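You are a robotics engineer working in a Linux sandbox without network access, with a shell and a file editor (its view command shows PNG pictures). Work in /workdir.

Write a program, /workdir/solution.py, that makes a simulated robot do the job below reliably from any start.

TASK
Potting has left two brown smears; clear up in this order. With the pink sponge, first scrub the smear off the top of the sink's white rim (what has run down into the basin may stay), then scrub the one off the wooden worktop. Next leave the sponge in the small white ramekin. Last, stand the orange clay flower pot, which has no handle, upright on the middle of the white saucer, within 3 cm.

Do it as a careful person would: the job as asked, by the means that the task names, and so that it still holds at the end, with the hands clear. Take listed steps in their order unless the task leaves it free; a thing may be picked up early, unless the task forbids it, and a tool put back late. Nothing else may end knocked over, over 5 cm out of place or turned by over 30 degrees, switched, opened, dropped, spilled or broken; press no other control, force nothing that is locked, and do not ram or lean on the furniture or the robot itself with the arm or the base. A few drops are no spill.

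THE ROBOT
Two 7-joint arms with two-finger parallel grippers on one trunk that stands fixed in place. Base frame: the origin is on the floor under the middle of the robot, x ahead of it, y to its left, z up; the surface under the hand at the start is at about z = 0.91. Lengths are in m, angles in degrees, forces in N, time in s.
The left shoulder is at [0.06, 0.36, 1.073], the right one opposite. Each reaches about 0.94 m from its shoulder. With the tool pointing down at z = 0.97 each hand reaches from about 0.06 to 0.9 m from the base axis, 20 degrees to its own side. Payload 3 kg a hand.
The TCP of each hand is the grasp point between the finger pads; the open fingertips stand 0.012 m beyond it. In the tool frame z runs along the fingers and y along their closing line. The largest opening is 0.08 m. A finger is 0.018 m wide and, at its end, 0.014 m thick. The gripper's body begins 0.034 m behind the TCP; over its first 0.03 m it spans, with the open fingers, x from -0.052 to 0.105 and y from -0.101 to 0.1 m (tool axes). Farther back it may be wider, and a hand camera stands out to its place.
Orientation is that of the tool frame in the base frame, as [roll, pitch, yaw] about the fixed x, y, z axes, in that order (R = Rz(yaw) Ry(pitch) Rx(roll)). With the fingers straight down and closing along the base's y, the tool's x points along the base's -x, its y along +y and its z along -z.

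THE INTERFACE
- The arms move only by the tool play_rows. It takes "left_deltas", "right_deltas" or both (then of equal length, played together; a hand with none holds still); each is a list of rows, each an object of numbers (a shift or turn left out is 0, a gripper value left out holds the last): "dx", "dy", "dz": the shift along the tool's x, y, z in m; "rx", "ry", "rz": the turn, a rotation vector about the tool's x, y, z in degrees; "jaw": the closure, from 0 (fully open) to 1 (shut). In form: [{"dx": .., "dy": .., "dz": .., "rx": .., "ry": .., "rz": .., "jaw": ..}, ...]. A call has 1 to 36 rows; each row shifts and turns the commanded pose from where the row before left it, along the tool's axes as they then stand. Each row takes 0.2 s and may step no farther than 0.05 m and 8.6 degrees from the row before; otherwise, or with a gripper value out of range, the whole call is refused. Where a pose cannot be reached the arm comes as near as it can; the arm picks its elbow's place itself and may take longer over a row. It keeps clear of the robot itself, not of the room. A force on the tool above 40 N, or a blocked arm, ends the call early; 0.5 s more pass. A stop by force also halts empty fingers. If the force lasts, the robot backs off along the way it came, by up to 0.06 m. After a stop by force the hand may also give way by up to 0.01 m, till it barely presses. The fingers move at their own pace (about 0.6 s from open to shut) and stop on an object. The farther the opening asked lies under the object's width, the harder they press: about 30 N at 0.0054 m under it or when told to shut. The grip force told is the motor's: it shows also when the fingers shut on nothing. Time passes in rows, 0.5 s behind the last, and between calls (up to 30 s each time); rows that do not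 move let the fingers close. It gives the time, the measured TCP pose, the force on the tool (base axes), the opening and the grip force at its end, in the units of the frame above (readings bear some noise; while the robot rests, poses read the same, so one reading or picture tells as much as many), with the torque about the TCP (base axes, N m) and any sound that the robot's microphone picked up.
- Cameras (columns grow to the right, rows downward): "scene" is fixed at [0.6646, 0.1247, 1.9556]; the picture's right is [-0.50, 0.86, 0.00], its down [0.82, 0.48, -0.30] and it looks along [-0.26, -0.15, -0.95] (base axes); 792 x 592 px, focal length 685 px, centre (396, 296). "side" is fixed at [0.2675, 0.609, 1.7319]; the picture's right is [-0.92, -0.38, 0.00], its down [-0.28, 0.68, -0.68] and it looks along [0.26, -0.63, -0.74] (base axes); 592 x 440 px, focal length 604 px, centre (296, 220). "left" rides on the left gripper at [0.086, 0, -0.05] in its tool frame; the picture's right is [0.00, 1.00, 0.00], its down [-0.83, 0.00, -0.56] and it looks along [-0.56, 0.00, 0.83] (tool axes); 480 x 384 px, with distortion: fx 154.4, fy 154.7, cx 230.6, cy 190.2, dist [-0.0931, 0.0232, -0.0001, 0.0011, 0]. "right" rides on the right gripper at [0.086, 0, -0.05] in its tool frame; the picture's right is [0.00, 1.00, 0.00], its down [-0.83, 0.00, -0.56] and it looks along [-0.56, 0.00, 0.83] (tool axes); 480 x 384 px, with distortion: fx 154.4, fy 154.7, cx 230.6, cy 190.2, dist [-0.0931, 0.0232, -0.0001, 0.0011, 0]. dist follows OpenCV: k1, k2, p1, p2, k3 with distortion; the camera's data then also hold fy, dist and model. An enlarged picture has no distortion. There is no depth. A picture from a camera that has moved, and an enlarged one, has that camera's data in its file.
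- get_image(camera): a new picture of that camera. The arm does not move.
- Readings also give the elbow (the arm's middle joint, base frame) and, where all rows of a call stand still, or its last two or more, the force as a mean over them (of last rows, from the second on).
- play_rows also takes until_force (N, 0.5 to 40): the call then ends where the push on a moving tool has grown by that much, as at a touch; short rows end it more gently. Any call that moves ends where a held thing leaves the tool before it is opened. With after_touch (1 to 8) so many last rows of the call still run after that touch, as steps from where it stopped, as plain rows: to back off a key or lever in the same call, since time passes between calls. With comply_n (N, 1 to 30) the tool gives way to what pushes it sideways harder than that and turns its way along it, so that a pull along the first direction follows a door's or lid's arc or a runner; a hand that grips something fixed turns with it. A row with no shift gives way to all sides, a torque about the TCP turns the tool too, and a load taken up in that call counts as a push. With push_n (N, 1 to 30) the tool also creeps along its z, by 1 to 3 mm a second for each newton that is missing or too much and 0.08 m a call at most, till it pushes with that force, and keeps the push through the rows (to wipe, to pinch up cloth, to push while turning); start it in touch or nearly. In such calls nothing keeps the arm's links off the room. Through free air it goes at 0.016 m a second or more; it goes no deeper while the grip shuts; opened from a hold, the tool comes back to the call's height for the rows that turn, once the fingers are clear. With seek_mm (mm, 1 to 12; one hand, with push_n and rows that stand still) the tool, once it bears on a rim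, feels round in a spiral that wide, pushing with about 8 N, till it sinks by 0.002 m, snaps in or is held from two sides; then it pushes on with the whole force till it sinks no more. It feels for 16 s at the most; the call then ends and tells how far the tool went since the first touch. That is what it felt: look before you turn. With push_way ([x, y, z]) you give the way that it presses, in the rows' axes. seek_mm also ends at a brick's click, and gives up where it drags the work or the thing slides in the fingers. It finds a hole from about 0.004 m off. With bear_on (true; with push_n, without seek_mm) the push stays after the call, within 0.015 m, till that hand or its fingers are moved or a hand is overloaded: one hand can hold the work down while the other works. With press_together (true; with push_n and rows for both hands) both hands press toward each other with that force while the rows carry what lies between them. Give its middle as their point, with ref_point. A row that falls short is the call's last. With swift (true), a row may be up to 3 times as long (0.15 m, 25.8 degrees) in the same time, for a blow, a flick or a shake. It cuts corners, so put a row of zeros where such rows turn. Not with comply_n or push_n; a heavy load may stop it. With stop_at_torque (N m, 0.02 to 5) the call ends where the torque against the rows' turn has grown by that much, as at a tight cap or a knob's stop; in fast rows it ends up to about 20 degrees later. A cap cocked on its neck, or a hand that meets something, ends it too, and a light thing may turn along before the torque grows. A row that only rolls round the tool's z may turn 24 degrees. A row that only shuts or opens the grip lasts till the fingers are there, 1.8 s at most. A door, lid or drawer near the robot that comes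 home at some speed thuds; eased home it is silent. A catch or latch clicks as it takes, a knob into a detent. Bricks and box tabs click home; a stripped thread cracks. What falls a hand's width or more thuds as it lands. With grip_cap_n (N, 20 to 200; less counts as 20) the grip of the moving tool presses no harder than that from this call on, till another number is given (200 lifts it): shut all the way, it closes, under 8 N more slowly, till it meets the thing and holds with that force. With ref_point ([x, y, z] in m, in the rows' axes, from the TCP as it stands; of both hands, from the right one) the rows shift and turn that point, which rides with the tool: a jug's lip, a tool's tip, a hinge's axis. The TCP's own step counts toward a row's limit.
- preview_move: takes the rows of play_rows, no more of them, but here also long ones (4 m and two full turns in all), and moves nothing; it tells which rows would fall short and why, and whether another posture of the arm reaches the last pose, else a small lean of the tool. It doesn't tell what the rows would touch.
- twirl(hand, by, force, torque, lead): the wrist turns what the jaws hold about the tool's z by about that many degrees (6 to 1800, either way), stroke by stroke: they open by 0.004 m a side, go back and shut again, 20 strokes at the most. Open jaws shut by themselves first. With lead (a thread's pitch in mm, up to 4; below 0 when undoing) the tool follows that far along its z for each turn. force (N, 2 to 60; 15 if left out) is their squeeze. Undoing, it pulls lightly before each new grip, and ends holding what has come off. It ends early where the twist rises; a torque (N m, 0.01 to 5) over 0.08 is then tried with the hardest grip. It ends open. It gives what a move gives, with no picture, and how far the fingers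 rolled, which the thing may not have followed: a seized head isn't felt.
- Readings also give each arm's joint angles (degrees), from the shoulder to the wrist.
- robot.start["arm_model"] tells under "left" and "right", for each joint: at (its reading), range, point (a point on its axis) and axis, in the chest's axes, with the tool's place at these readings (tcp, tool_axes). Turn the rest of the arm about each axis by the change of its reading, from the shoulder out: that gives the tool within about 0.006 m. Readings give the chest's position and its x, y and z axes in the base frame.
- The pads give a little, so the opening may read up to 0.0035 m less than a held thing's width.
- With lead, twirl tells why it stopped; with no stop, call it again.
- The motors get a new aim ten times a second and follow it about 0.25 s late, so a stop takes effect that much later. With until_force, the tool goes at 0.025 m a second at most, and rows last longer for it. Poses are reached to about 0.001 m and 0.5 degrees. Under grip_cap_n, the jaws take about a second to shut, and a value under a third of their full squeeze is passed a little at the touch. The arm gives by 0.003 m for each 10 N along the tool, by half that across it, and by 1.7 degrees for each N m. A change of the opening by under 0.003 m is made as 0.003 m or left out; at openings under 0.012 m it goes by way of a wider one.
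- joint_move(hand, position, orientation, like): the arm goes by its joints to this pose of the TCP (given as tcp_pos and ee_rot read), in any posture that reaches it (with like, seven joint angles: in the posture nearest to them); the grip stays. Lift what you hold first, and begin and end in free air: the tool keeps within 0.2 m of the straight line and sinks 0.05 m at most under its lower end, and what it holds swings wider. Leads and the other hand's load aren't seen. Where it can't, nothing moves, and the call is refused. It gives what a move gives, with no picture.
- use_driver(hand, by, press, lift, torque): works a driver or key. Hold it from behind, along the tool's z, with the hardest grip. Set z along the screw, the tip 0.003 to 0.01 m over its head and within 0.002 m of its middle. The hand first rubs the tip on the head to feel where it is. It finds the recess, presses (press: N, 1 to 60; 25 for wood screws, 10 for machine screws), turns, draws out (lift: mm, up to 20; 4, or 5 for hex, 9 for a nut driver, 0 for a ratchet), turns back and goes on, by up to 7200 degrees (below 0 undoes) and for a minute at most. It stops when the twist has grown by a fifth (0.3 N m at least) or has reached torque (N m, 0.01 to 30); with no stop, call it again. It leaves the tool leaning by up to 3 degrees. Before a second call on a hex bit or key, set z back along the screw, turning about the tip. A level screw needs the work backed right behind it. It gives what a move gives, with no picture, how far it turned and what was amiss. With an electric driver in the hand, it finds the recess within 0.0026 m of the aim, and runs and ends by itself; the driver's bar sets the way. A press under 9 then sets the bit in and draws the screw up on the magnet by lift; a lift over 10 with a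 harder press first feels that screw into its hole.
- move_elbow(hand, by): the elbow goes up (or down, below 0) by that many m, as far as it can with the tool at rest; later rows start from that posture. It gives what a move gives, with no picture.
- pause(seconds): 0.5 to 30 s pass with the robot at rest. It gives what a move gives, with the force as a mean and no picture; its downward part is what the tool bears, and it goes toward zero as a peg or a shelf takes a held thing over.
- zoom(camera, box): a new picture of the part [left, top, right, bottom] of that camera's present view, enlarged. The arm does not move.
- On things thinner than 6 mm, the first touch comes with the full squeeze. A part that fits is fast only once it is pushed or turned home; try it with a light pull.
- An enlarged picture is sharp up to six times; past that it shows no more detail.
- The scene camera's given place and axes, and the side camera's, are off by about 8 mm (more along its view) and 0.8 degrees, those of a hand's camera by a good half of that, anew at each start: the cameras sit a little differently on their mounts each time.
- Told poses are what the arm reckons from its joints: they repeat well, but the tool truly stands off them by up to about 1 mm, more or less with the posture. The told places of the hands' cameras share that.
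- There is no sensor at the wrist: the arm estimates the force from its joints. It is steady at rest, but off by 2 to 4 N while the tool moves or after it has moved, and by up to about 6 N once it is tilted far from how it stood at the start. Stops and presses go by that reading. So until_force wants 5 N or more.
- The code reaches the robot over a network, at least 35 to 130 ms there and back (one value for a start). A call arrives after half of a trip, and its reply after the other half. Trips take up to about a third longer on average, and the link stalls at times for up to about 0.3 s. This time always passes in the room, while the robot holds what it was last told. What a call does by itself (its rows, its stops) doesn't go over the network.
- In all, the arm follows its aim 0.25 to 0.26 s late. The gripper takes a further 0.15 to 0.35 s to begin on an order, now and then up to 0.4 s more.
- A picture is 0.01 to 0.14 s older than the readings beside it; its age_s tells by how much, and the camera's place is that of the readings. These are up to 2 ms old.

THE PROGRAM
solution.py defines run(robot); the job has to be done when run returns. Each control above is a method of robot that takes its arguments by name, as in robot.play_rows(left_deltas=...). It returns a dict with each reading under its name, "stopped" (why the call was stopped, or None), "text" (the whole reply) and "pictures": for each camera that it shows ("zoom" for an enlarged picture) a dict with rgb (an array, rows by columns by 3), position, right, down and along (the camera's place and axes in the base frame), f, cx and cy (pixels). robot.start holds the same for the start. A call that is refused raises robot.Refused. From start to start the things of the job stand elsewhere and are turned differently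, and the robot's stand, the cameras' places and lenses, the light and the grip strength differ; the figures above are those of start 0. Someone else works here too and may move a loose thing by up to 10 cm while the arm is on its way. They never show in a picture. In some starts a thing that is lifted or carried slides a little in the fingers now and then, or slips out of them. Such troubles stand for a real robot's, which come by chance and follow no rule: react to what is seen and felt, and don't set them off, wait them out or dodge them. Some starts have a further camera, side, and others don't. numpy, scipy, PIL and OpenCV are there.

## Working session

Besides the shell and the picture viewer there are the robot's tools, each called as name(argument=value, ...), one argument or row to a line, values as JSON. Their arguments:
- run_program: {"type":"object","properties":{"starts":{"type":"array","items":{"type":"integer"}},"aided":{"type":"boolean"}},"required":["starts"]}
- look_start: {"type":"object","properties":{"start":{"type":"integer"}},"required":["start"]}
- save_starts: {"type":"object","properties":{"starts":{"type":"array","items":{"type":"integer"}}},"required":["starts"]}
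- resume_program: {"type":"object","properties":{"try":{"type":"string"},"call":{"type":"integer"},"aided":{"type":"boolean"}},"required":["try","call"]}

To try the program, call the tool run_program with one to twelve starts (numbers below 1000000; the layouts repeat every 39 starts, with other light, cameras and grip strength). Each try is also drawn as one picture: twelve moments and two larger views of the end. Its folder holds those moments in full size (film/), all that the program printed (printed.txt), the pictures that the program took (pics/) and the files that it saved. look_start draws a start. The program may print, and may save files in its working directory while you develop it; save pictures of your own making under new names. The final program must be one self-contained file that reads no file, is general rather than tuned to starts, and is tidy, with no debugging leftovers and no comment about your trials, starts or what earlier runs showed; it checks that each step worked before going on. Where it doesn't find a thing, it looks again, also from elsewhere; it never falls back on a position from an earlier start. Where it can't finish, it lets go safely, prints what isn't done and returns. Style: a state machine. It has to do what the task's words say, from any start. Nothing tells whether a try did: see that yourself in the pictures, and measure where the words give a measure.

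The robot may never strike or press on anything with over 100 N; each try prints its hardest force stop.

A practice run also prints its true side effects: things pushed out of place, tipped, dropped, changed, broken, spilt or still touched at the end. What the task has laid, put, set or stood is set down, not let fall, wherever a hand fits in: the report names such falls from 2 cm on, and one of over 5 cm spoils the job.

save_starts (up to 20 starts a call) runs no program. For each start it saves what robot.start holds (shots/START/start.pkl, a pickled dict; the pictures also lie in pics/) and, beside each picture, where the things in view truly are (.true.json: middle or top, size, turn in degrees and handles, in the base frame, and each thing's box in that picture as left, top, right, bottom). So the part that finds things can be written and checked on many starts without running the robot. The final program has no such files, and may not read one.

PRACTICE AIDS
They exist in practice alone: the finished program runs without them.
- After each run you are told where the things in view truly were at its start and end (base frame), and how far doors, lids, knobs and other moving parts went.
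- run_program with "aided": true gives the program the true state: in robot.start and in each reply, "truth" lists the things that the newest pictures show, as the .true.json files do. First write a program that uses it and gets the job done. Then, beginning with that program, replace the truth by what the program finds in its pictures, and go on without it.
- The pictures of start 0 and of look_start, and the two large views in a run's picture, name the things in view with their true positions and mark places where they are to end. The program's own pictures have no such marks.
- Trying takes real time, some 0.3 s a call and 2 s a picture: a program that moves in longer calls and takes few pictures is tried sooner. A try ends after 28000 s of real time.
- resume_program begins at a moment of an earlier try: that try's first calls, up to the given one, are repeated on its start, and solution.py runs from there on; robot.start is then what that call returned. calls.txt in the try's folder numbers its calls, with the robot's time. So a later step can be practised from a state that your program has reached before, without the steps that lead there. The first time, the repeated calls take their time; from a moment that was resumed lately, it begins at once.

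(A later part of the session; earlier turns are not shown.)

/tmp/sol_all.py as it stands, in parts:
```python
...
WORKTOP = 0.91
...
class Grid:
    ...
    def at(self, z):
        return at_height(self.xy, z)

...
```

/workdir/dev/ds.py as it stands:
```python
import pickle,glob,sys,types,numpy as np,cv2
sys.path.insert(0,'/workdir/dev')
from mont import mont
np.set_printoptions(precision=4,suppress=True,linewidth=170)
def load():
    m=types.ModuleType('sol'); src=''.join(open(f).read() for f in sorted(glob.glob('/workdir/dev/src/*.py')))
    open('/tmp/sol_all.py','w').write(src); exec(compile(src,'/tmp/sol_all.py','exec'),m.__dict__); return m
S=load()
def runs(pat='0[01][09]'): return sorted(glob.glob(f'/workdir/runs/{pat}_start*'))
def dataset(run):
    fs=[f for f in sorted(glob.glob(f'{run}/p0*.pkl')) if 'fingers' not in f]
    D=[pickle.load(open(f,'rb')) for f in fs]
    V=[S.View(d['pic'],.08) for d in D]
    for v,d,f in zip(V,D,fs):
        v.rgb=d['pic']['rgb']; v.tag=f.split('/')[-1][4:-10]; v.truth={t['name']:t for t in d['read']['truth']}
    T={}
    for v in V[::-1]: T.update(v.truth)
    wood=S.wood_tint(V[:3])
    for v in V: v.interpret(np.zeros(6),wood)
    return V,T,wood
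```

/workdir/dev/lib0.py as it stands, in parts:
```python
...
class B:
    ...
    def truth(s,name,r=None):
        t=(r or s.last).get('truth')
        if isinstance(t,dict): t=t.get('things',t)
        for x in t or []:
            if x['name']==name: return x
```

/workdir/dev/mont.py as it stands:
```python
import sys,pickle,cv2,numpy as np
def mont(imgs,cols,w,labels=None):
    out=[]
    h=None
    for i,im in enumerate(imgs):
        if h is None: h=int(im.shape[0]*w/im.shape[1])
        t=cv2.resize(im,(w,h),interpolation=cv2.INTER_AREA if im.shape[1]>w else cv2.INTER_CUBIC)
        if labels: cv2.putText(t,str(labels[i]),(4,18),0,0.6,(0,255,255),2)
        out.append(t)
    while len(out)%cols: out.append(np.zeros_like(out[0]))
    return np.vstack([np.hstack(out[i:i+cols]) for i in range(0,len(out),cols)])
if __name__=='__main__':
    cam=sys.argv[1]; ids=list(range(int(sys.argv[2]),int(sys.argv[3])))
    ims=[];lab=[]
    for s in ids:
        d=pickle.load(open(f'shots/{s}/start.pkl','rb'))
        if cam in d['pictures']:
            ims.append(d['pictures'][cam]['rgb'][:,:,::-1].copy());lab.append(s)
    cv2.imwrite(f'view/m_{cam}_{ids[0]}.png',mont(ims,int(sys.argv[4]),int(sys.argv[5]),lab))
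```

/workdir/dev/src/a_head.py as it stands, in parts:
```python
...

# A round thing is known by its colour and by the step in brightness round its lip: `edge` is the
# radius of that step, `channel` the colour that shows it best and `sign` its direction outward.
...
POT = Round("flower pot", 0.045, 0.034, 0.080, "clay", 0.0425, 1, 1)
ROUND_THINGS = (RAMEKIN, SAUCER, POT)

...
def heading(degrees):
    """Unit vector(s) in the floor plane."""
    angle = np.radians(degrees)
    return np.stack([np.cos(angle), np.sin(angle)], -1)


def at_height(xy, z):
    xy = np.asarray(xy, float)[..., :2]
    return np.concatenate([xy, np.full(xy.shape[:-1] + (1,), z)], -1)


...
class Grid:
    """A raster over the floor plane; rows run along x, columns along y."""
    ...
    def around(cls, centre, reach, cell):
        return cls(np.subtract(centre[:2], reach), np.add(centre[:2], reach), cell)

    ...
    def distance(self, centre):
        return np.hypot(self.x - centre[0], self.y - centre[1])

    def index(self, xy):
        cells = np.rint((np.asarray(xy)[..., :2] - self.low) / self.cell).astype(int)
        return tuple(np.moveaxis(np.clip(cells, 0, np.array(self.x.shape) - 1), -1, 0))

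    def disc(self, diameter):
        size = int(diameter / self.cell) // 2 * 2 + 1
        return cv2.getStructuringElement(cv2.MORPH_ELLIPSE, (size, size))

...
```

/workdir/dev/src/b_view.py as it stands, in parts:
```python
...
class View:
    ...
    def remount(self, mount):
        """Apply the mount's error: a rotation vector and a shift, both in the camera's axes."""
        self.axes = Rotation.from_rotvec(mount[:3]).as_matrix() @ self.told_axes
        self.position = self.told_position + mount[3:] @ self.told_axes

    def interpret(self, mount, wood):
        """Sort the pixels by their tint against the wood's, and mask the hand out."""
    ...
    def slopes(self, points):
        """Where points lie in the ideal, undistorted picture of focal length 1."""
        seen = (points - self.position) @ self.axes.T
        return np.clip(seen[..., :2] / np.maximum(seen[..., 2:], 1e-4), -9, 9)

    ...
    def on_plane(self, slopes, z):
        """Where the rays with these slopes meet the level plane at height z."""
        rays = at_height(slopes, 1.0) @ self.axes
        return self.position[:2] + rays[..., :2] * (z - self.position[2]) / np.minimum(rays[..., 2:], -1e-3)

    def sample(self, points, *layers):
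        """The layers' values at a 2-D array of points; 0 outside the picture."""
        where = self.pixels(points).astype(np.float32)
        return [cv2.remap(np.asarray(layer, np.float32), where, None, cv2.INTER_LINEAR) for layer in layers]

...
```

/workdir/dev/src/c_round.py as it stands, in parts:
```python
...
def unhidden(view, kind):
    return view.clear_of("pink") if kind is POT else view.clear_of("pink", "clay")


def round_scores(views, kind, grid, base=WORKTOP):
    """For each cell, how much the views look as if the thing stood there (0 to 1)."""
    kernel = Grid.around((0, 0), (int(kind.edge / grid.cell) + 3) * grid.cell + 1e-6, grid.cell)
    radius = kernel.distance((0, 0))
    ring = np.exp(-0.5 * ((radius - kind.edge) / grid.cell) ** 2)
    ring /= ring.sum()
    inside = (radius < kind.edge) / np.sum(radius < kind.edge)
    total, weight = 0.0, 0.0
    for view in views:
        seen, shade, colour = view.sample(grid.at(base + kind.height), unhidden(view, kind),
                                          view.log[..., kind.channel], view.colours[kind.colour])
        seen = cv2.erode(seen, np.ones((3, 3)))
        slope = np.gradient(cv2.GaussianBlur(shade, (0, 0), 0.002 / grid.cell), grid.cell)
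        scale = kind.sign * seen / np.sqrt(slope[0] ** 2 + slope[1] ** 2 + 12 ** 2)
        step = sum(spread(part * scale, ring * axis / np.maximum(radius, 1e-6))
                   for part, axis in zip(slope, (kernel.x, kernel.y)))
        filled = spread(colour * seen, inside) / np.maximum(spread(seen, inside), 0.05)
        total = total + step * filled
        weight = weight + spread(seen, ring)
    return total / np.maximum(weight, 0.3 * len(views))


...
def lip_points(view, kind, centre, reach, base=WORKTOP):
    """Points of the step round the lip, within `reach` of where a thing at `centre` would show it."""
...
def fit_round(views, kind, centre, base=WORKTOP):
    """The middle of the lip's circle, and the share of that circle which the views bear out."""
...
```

View /workdir/view/v.png

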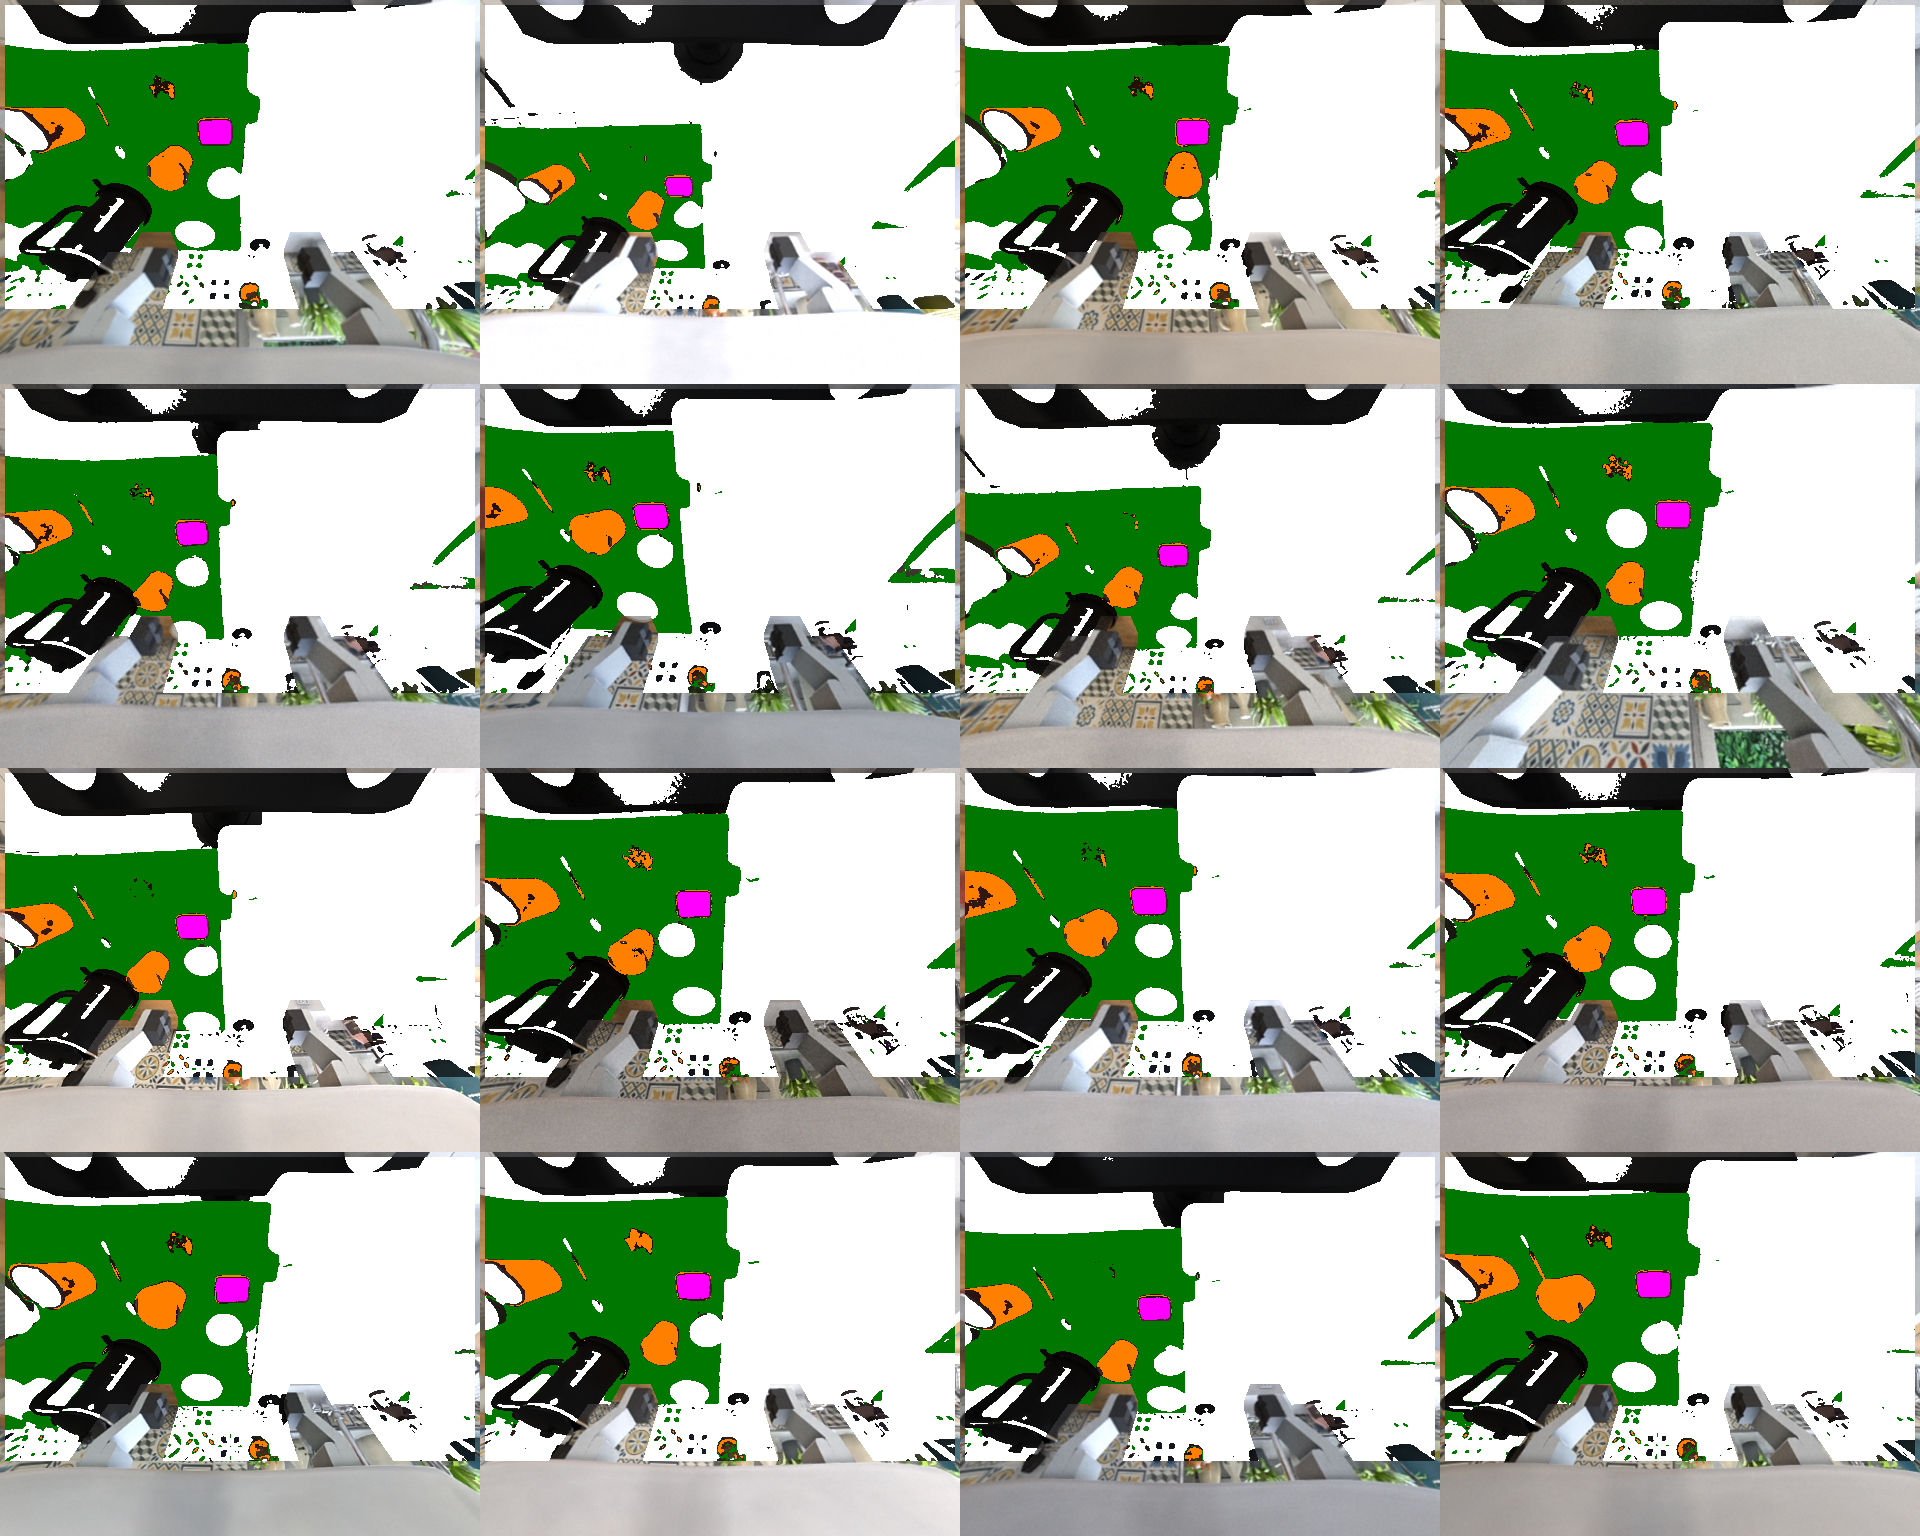

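```bash
cd /workdir; python3 - <<'E'
import re
p='dev/src/a_head.py'; s=open(p).read()
a=s.index('# A round thing is'); b=s.index('ROUND_THINGS')
s=s[:a]+'''# A round thing is known by its colour and by the step round its lip: `edge` is the radius of that
# step, and `contrast` the mix of log red, green and blue that rises there on the way outward.
Round = namedtuple("Round", "name radius foot height colour edge contrast")
RAMEKIN = Round("ramekin", 0.042, 0.036, 0.045, "white", 0.0415, (0.6, 0, -1))
SAUCER = Round("saucer", 0.070, 0.055, 0.021, "white", 0.0695, (0.6, 0, -1))
POT = Round("flower pot", 0.045, 0.034, 0.080, "clay", 0.0425, (0, 1, 0))
'''+s[b:]
open(p,'w').write(s)
p='dev/src/c_round.py'; s=open(p).read()
s=s.replace('view.log[..., kind.channel]','view.log @ kind.contrast').replace('kind.sign * ','')
open(p,'w').write(s)
E
cat > dev/t4.py <<'E'
from ds import *
DS=[dataset(r) for r in runs()]
def test(k):
    tr=[];fa=[];err=[];sh=[]
    for V,T,wood in DS:
        for v in V:
            c=np.array((v.truth.get(k.name) or T[k.name])['centre'][:2])
            ring=S.at_height(c+S.heading(np.arange(0,360,10.))[None]*k.radius,.91+k.height)
            if v.sample(ring,v.open)[0].mean()<.7: continue
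            g=S.Grid.around(c,.2,.002); sc=S.round_scores([v],k,g); near=g.distance(c)<.025
            i=np.unravel_index(np.argmax(sc*near),sc.shape)
            tr.append(sc[i]); fa.append((sc*(g.distance(c)>.025)*(g.distance(c)<.12)*(g.y<T['pink sponge']['centre'][1]+.04)).max())
            f,s=S.fit_round([v],k,g.xy[i]); sh.append(s); err.append(np.linalg.norm(f-g.xy[i])*1000)
    q=lambda a:np.round(np.percentile(a,[0,5,50,95,100]),2)
    print(k.name[:3],k.contrast,len(tr),'true',q(tr),'false',q(fa),'margin',q(np.array(tr)-fa),'share',q(sh),'shift',q(err))
for a in (0.3,.6,.8,1): test(S.RAMEKIN._replace(contrast=(a,0,-1)))
for a in (0,.6,1): test(S.SAUCER._replace(contrast=(a,0,-1)))
for c in ((0,1,0),(-.5,1,0),(-.8,1,0),(-.8,1.4,-.4)): test(S.POT._replace(contrast=c))
E
cd dev; python3 t4.py
```

```text
ram (0.3, 0, -1) 118 true [0.14 0.2  0.79 0.94 0.95] false [0.09 0.11 0.28 0.57 0.94] margin [-0.38 -0.3   0.5   0.78  0.85] share [0.   0.21 0.75 1.   1.  ] shift [0.   0.39 1.46 5.16 7.41]
ram (0.6, 0, -1) 118 true [0.15 0.22 0.81 0.95 0.96] false [0.09 0.1  0.27 0.54 0.94] margin [-0.29 -0.23  0.53  0.8   0.86] share [0.   0.23 0.72 1.   1.  ] shift [ 0.    0.36  1.41  4.53 18.76]
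ram (0.8, 0, -1) 118 true [0.14 0.28 0.82 0.96 0.96] false [0.08 0.11 0.27 0.52 0.93] margin [-0.26 -0.15  0.54  0.81  0.87] share [0.   0.23 0.69 1.   1.  ] shift [0.   0.15 1.37 3.24 5.43]
ram (1, 0, -1) 118 true [0.18 0.39 0.84 0.96 0.97] false [0.1  0.16 0.3  0.53 0.92] margin [-0.21 -0.01  0.52  0.76  0.87] share [0.   0.28 0.63 0.99 1.  ] shift [0.   0.31 1.42 4.24 5.22]
sau (0, 0, -1) 100 true [0.61 0.73 0.92 0.96 0.97] false [0.17 0.22 0.37 0.8  0.85] margin [0.01 0.1  0.54 0.74 0.77] share [0.28 0.35 0.59 1.   1.  ] shift [0.18 0.43 1.59 4.05 6.13]
sau (0.6, 0, -1) 100 true [0.69 0.73 0.9  0.95 0.96] false [0.18 0.21 0.37 0.74 0.8 ] margin [0.01 0.12 0.51 0.72 0.76] share [0.18 0.33 0.57 1.   1.  ] shift [0.25 0.48 1.74 4.62 6.08]
sau (1, 0, -1) 100 true [0.55 0.63 0.85 0.94 0.95] false [0.21 0.24 0.35 0.66 0.78] margin [-0.    0.09  0.46  0.65  0.72] share [0.12 0.27 0.52 0.8  1.  ] shift [0.12 0.63 2.31 4.52 7.17]
flo (0, 1, 0) 85 true [0.   0.   0.   0.01 0.03] false [0.   0.   0.   0.01 0.01] margin [-0.01 -0.   -0.    0.    0.02] share [0.   0.   0.   0.17 0.23] shift [ 0.    0.    0.    3.84 12.72]
flo (-0.5, 1, 0) 85 true [0.   0.   0.   0.01 0.03] false [0.   0.   0.   0.01 0.01] margin [-0.01 -0.   -0.    0.    0.02] share [0.   0.   0.   0.13 0.23] shift [ 0.    0.    0.    3.96 13.78]
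flo (-0.8, 1, 0) 85 true [0.   0.   0.   0.01 0.02] false [0.   0.   0.   0.01 0.01] margin [-0.01 -0.   -0.    0.01  0.02] share [0.   0.   0.   0.   0.18] shift [0.   0.   0.   0.   4.88]
flo (-0.8, 1.4, -0.4) 85 true [0.   0.   0.   0.01 0.03] false [0.   0.   0.   0.   0.01] margin [-0.01 -0.   -0.    0.01  0.02] share [0.   0.   0.   0.   0.15] shift [0.   0.   0.   0.   9.21]
```

```bash
cd /workdir; sed -i 's/if kind is POT else/if kind.colour == "clay" else/' dev/src/c_round.py
cat > dev/t5.py <<'E'
from ds import *
DS=[dataset(r) for r in runs()]
ims=[];lab=[]
k=S.RAMEKIN._replace(contrast=(.8,0,-1))
for (V,T,wood),r in zip(DS,runs()):
    for v in V:
        c=np.array((v.truth.get(k.name) or T[k.name])['centre'][:2])
        ring=S.at_height(c+S.heading(np.arange(0,360,10.))[None]*k.radius,.91+k.height)
        if v.sample(ring,v.open)[0].mean()<.7: continue
        g=S.Grid.around(c,.08,.002); sc=S.round_scores([v],k,g); near=g.distance(c)<.025
        i=np.unravel_index(np.argmax(sc*near),sc.shape)
        if sc[i]<.55:
            g2=S.Grid.around(c,.08,.0008); o=v.sample(g2.at(.955),v.rgb,S.unhidden(v,k),v.colours['white'])
            im=(o[0]*(.5+.5*o[1][...,None]))[:,:,::-1].astype(np.uint8).copy(); f,s=S.fit_round([v],k,g.xy[i])
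            for p in S.lip_points(v,k,f,.003): a=g2.index(p); im[a]=(0,0,255)
            ims.append(im); lab.append('%s %s %.2f'%(r[-2:],v.tag,sc[i]))
cv2.imwrite('/workdir/view/v.png',mont(ims,7,260,lab))
E
cd dev; python3 t5.py; sed -i 's/^for a in.*//' t4.py; python3 t4.py
```

```text
flo (0, 1, 0) 85 true [0.48 0.54 0.77 0.94 0.97] false [0.19 0.28 0.49 0.6  0.79] margin [-0.    0.08  0.3   0.43  0.59] share [0.25 0.39 0.53 0.83 1.  ] shift [0.34 0.82 2.42 4.67 6.43]
flo (-0.5, 1, 0) 85 true [0.49 0.55 0.8  0.94 0.96] false [0.15 0.25 0.46 0.58 0.77] margin [0.08 0.15 0.35 0.47 0.58] share [0.35 0.4  0.55 0.83 1.  ] shift [0.22 0.63 2.34 5.   5.72]
flo (-0.8, 1, 0) 85 true [0.52 0.56 0.8  0.92 0.95] false [0.11 0.21 0.42 0.53 0.76] margin [0.09 0.18 0.39 0.51 0.6 ] share [0.37 0.39 0.57 0.84 1.  ] shift [0.21 0.67 2.22 4.22 5.99]
flo (-0.8, 1.4, -0.4) 85 true [0.53 0.58 0.84 0.92 0.94] false [0.13 0.21 0.41 0.5  0.8 ] margin [0.05 0.19 0.44 0.56 0.62] share [0.42 0.45 0.62 0.9  0.98] shift [0.21 0.52 2.16 4.41 5.88]
```

View /workdir/view/v.png

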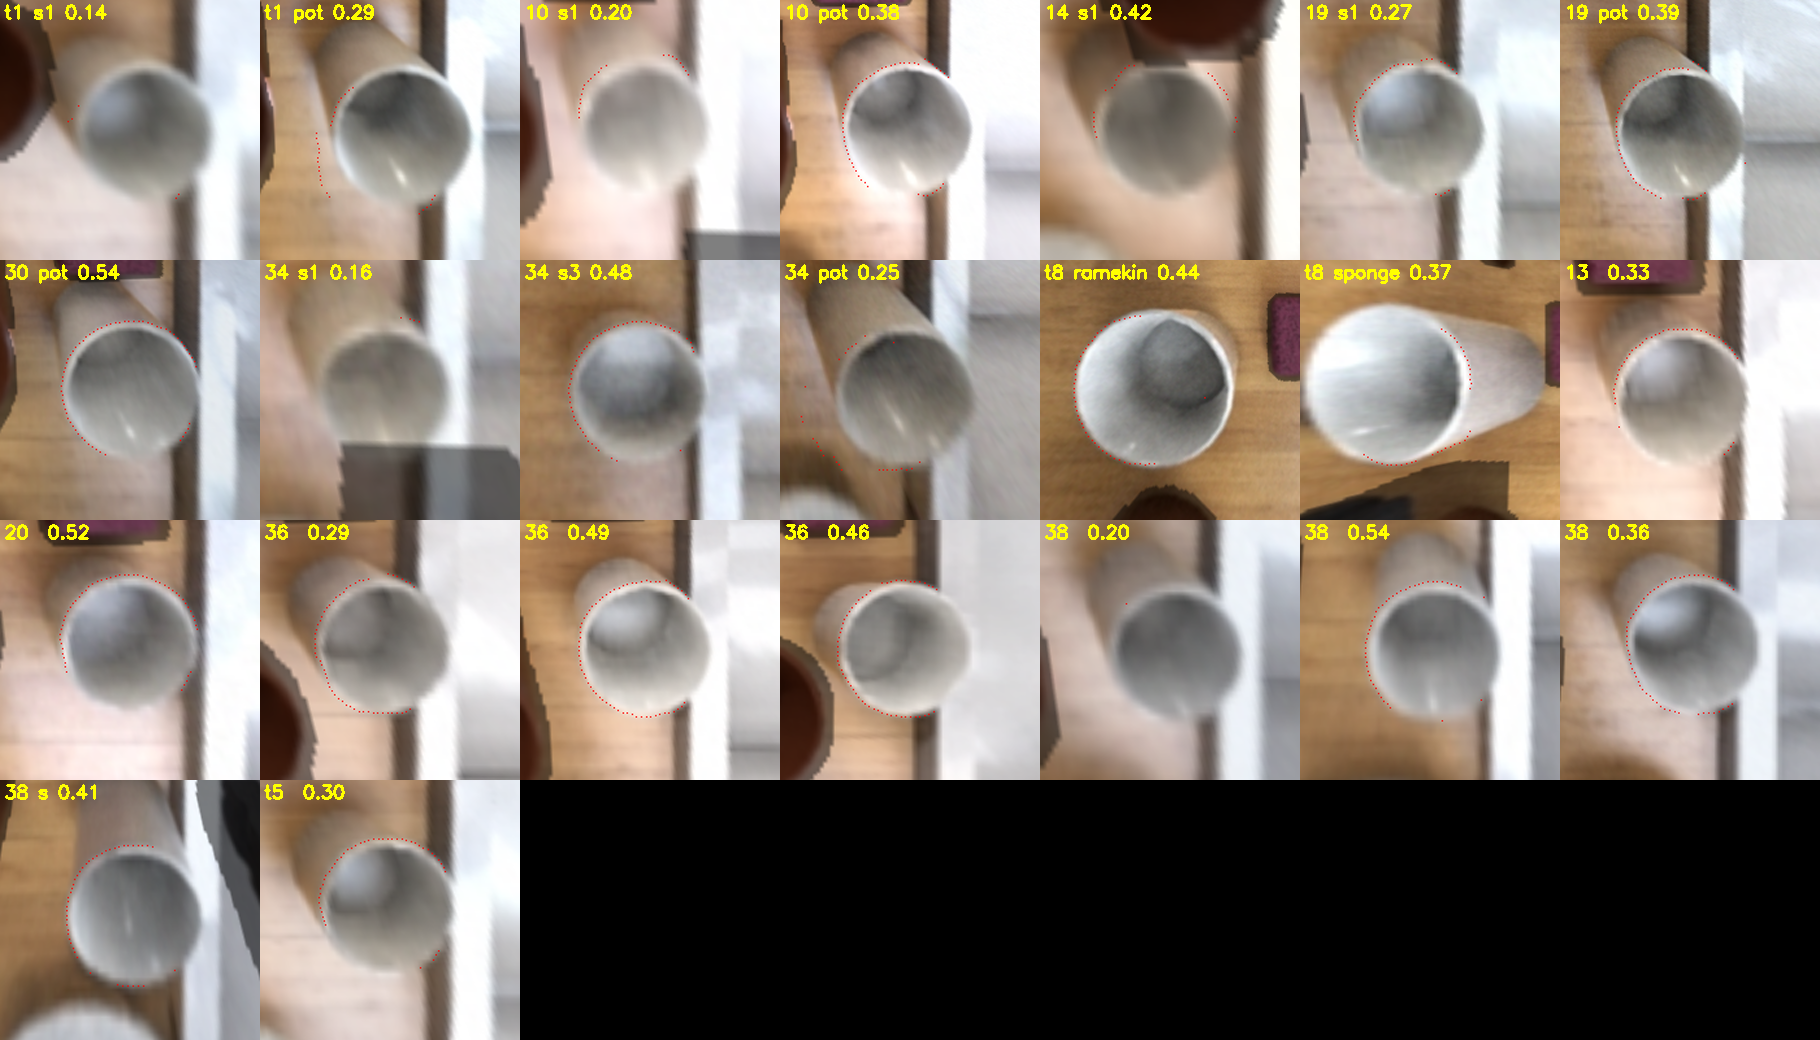

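```bash
cd /workdir; cat > dev/src/b_zcal.py <<'E'

# ---------------------------------------------------------------- the camera's mount

def grain(view, grid):
    """The worktop's grain as seen from straight above, and where the view shows it."""
    flat = view.open & ~view.colours["white"] & (view.warmth < 0.22) & (view.light > -1.3)
    seen, shade = view.sample(grid.at(WORKTOP), flat, view.log[..., 1])
    seen = cv2.erode((seen > 0.99).astype(np.float32), grid.disc(0.012))
    fine, coarse = (cv2.GaussianBlur(shade * seen, (0, 0), size) / (cv2.GaussianBlur(seen, (0, 0), size) + 1e-3)
                    for size in (0.0015 / grid.cell, 0.006 / grid.cell))
    return np.tanh((fine - coarse) / 0.03) * seen, seen


def matching_patches(first, second, grid, search):
    """Patches of grain that two views share: their place in each, and how firmly they fix it."""
    half, reach = int(0.03 / grid.cell), int(search / grid.cell)
    margin = half + reach
    for row, column in itertools.product(*(range(margin, size - margin, half) for size in grid.x.shape)):
        patch = np.s_[row - half:row + half + 1, column - half:column + half + 1]
        if np.mean(first[1][patch] * second[1][patch]) < 0.6:
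            continue
        window = second[0][row - margin:row + margin + 1, column - margin:column + margin + 1]
        likeness = cv2.matchTemplate(window, first[0][patch], cv2.TM_CCORR_NORMED)
        i, j = np.unravel_index(np.argmax(likeness), likeness.shape)
        if likeness[i, j] < 0.55 or not (0 < i < 2 * reach and 0 < j < 2 * reach):
            continue
        peak = likeness[i - 1:i + 2, j - 1:j + 2]
        twist = (peak[0, 2] + peak[2, 0] - peak[0, 0] - peak[2, 2]) / 4
        bend = np.array([[-np.diff(peak[:, 1], 2)[0], twist], [twist, -np.diff(peak[1], 2)[0]]])
        if np.linalg.eigvalsh(bend)[0] > 1e-3:
            shift = np.linalg.solve(bend, [(peak[2, 1] - peak[0, 1]) / 2, (peak[1, 2] - peak[1, 0]) / 2])
            here = grid.xy[row, column]
            yield here, here + (shift + (i - reach, j - reach)) * grid.cell, np.linalg.cholesky(bend)


def calibrate(views):
    """The mount's error that makes the worktop's grain coincide in all views."""
    grid = Grid((0.15, -0.5), (0.95, 0.15), 0.002)
    spread_of_mount = np.array([0.01] * 3 + [0.005] * 3)
    mount = np.zeros(6)
    for search, tolerance in ((0.03, 0.6), (0.008, 0.2)):
        grains = [grain(view, grid) for view in views]
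        pairs = []
        for a, b in itertools.combinations(range(len(views)), 2):
            found = list(matching_patches(grains[a], grains[b], grid, search))
            if found:
                in_a, in_b, firmness = map(np.array, zip(*found))
                pairs.append((views[a], views[a].slopes(at_height(in_a, WORKTOP)),
                              views[b], views[b].slopes(at_height(in_b, WORKTOP)), firmness))

        def misfit(guess):
            for view in views:
                view.remount(guess)
            gaps = [1000 * np.einsum("ni,nij->nj", a.on_plane(in_a, WORKTOP) - b.on_plane(in_b, WORKTOP), firmness)
                    for a, in_a, b, in_b, firmness in pairs]
            return np.concatenate([gap.ravel() for gap in gaps] + [0.3 * tolerance * guess / spread_of_mount])

        for loss in ("soft_l1", "cauchy"):
            mount = least_squares(misfit, mount, loss=loss, f_scale=tolerance, x_scale=spread_of_mount).x
        agreeing = int(np.sum(np.abs(misfit(mount)[:-6]).reshape(-1, 2).max(axis=1) < 2 * tolerance))
    return mount, agreeing, sum(len(pair[1]) for pair in pairs), np.median(np.abs(misfit(mount)))

E
cat > dev/t6.py <<'E'
from ds import *
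import time
for run in runs():
    V,T,wood=dataset(run)
    t=time.time(); m,*info=S.calibrate(V[:7]); t=time.time()-t
    for v in V: v.interpret(m,wood)
    out=[]
    for k in S.ROUND_THINGS:
        c=np.array(T[k.name]['centre'][:2]); f,s=S.fit_round(V[:5],k,c); out.append('%s %s %.2f'%(k.name[:3],np.round((f-c)*1000,1),s))
    print(run[-11:],np.round(np.degrees(m[:3]),2),np.round(m[3:]*1000,1),np.round(info,2),'%.1fs'%t,*out)
E
cd dev; python3 t6.py
```

```text
/009_start1 [ 0.08  0.28 -0.17] [-1.8 -3.2  3.6] [470.   747.     0.18] 1.1s ram [-2.4  0.7] 0.73 sau [-0.4 -2.6] 0.68 flo [-3.5  1.6] 0.67
009_start10 [-0.14 -0.1   0.3 ] [-0.8  2.1 -4.9] [628.   884.     0.16] 1.0s ram [ 0.1 -0.4] 0.93 sau [-0.3  1. ] 0.67 flo [2.2 0.3] 0.60
009_start14 [-0.01  0.16 -0.17] [ 6.7 -0.6  0.1] [727.   962.     0.15] 1.2s ram [0.  1.6] 0.78 sau [ 0.  -3.1] 0.63 flo [ 0.6 -1.5] 0.78
009_start19 [0.04 0.24 0.12] [ 3.4 -0.1 -9.4] [ 752.   1101.      0.18] 1.2s ram [-0.4 -1.2] 0.88 sau [ 1.3 -1.6] 0.67 flo [1.8 0.3] 0.85
009_start28 [ 0.12 -0.23 -0.24] [4.2 8.1 3.8] [497.   705.     0.15] 1.0s ram [0.7 0.4] 0.83 sau [-3.3  0. ] 0.65 flo [ 2.4 -0.8] 0.72
009_start30 [-0.07  0.03  0.52] [0.3 1.  1.2] [605.   813.     0.17] 1.0s ram [ 1.  -0.6] 1.00 sau [-2.8  0.3] 0.60 flo [-0.3  2. ] 0.75
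009_start34 [-0.05  0.22 -0.44] [ 7.2 -2.1  3.5] [421.   639.     0.17] 1.1s ram [-0.6 -1.9] 0.82 sau [ 0.7 -2.8] 0.72 flo [-1.   1.7] 0.72
/009_start8 [-0.05  0.26 -0.13] [ 7.7 -4.4 18.5] [457.   564.     0.13] 1.0s ram [ 0.7 -0.1] 0.70 sau [ 1.7 -2.9] 0.72 flo [-2.4  3. ] 0.67
010_start13 [-0.59  0.11 -0.44] [ 4.7 -1.6 -6.7] [1388.   1764.      0.16] 1.4s ram [0.  0.9] 1.00 sau [-0.8 -0.4] 0.75 flo [ 0.8 -1. ] 0.67
/010_start2 [-0.18  0.16 -0.27] [-2.5 -1.3 -0.1] [ 823.   1176.      0.17] 1.4s ram [0.9 1.1] 1.00 sau [ 1.4 -1.8] 0.62 flo [-1.3  2. ] 0.88
010_start20 [ 0.03 -0.25  0.25] [-0.1  3.   1.6] [ 914.   1257.      0.16] 1.3s ram [0.7 1.4] 0.83 sau [ 1.5 -2.8] 0.58 flo [-3.   1.3] 0.60
010_start24 [ 0.18 -0.29 -0.33] [ 6.3  1.5 -3. ] [1137.   1506.      0.16] 1.4s ram [-0.3  0.9] 1.00 sau [ 0.6 -0.8] 0.70 flo [-2. -1.] 0.80
010_start26 [-0.07 -0.4  -0.07] [ 5.8 -2.6 -7.3] [1306.   1752.      0.14] 1.6s ram [0.8 0.2] 1.00 sau [-2.   0.4] 0.62 flo [-0.7  2. ] 0.77
010_start36 [0.5  0.51 0.1 ] [ 3.2 -0.9 -6.7] [1029.   1979.      0.24] 1.7s ram [ 0.1 -0.2] 1.00 sau [ 1.  -2.7] 0.68 flo [1.9 1.2] 0.80
010_start38 [-0.07  0.09  0.08] [-2.3 -1.2 -1.6] [1306.   1653.      0.12] 1.5s ram [-1.5  0.1] 0.77 sau [ 0.6 -2. ] 0.73 flo [ 0.2 -2.4] 0.70
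/010_start5 [-0.14 -0.16  0.42] [-0.9  4.7 -1.7] [1450.   1843.      0.13] 1.6s ram [-0.5  0.2] 1.00 sau [-2.  1.] 0.62 flo [-2.3  0.6] 0.77
```

```bash
cd /workdir; cat > dev/t7.py <<'E'
from ds import *
import os
DS=[]
cal=pickle.load(open('/tmp/cal.pkl','rb')) if os.path.exists('/tmp/cal.pkl') else {}
for run in runs():
    V,T,wood=dataset(run)
    if run not in cal: cal[run]=S.calibrate(V[:7])[0]
    for v in V: v.interpret(cal[run],wood)
    DS.append((V,T,wood))
pickle.dump(cal,open('/tmp/cal.pkl','wb'))
if __name__=='__main__':
  ims=[];lab=[]
  for k,cs in ((S.RAMEKIN,[(.6,0,-1),(0,0,-1),(0,1,-1)]),(S.SAUCER,[(.6,0,-1),(0,0,-1),(-1,0,0)]),(S.POT,[(0,1,0),(-.8,1.4,-.4),(1,0,0)])):
   for con in cs:
    for close in (1,0):
     acc=0;n=0
     for V,T,wood in DS:
      for v in V:
        c=np.array((v.truth.get(k.name) or T[k.name])['centre'][:2]); d=c-v.position[:2]; h=v.position[2]-.91-k.height
        if np.linalg.norm(d)>h*1.2 or (h<.2)!=close: continue
        a0=np.degrees(np.arctan2(d[1],d[0])); off=np.linspace(-.012,.012,121)
        P=S.at_height(c+S.heading(a0+np.arange(0,360,2.))[:,None]*(k.radius+off)[:,None],.91+k.height)
        s,l=v.sample(P,v.open,v.log@con); acc=acc+np.gradient(l,.0002,axis=1)*s; n=n+s
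     im=np.clip(128+acc/np.maximum(n,1)*.7,0,255).astype(np.uint8); im=cv2.cvtColor(im,cv2.COLOR_GRAY2BGR); im[::6,60]=(0,0,255); im[::12,10::25]=(0,255,0)
     ims.append(im); lab.append('%s %s %d'%(k.name[:3],con,close))
  cv2.imwrite('/workdir/view/v.png',mont(ims,6,300,lab))
E
cd dev; python3 t7.py
```

```text
(no output)
```

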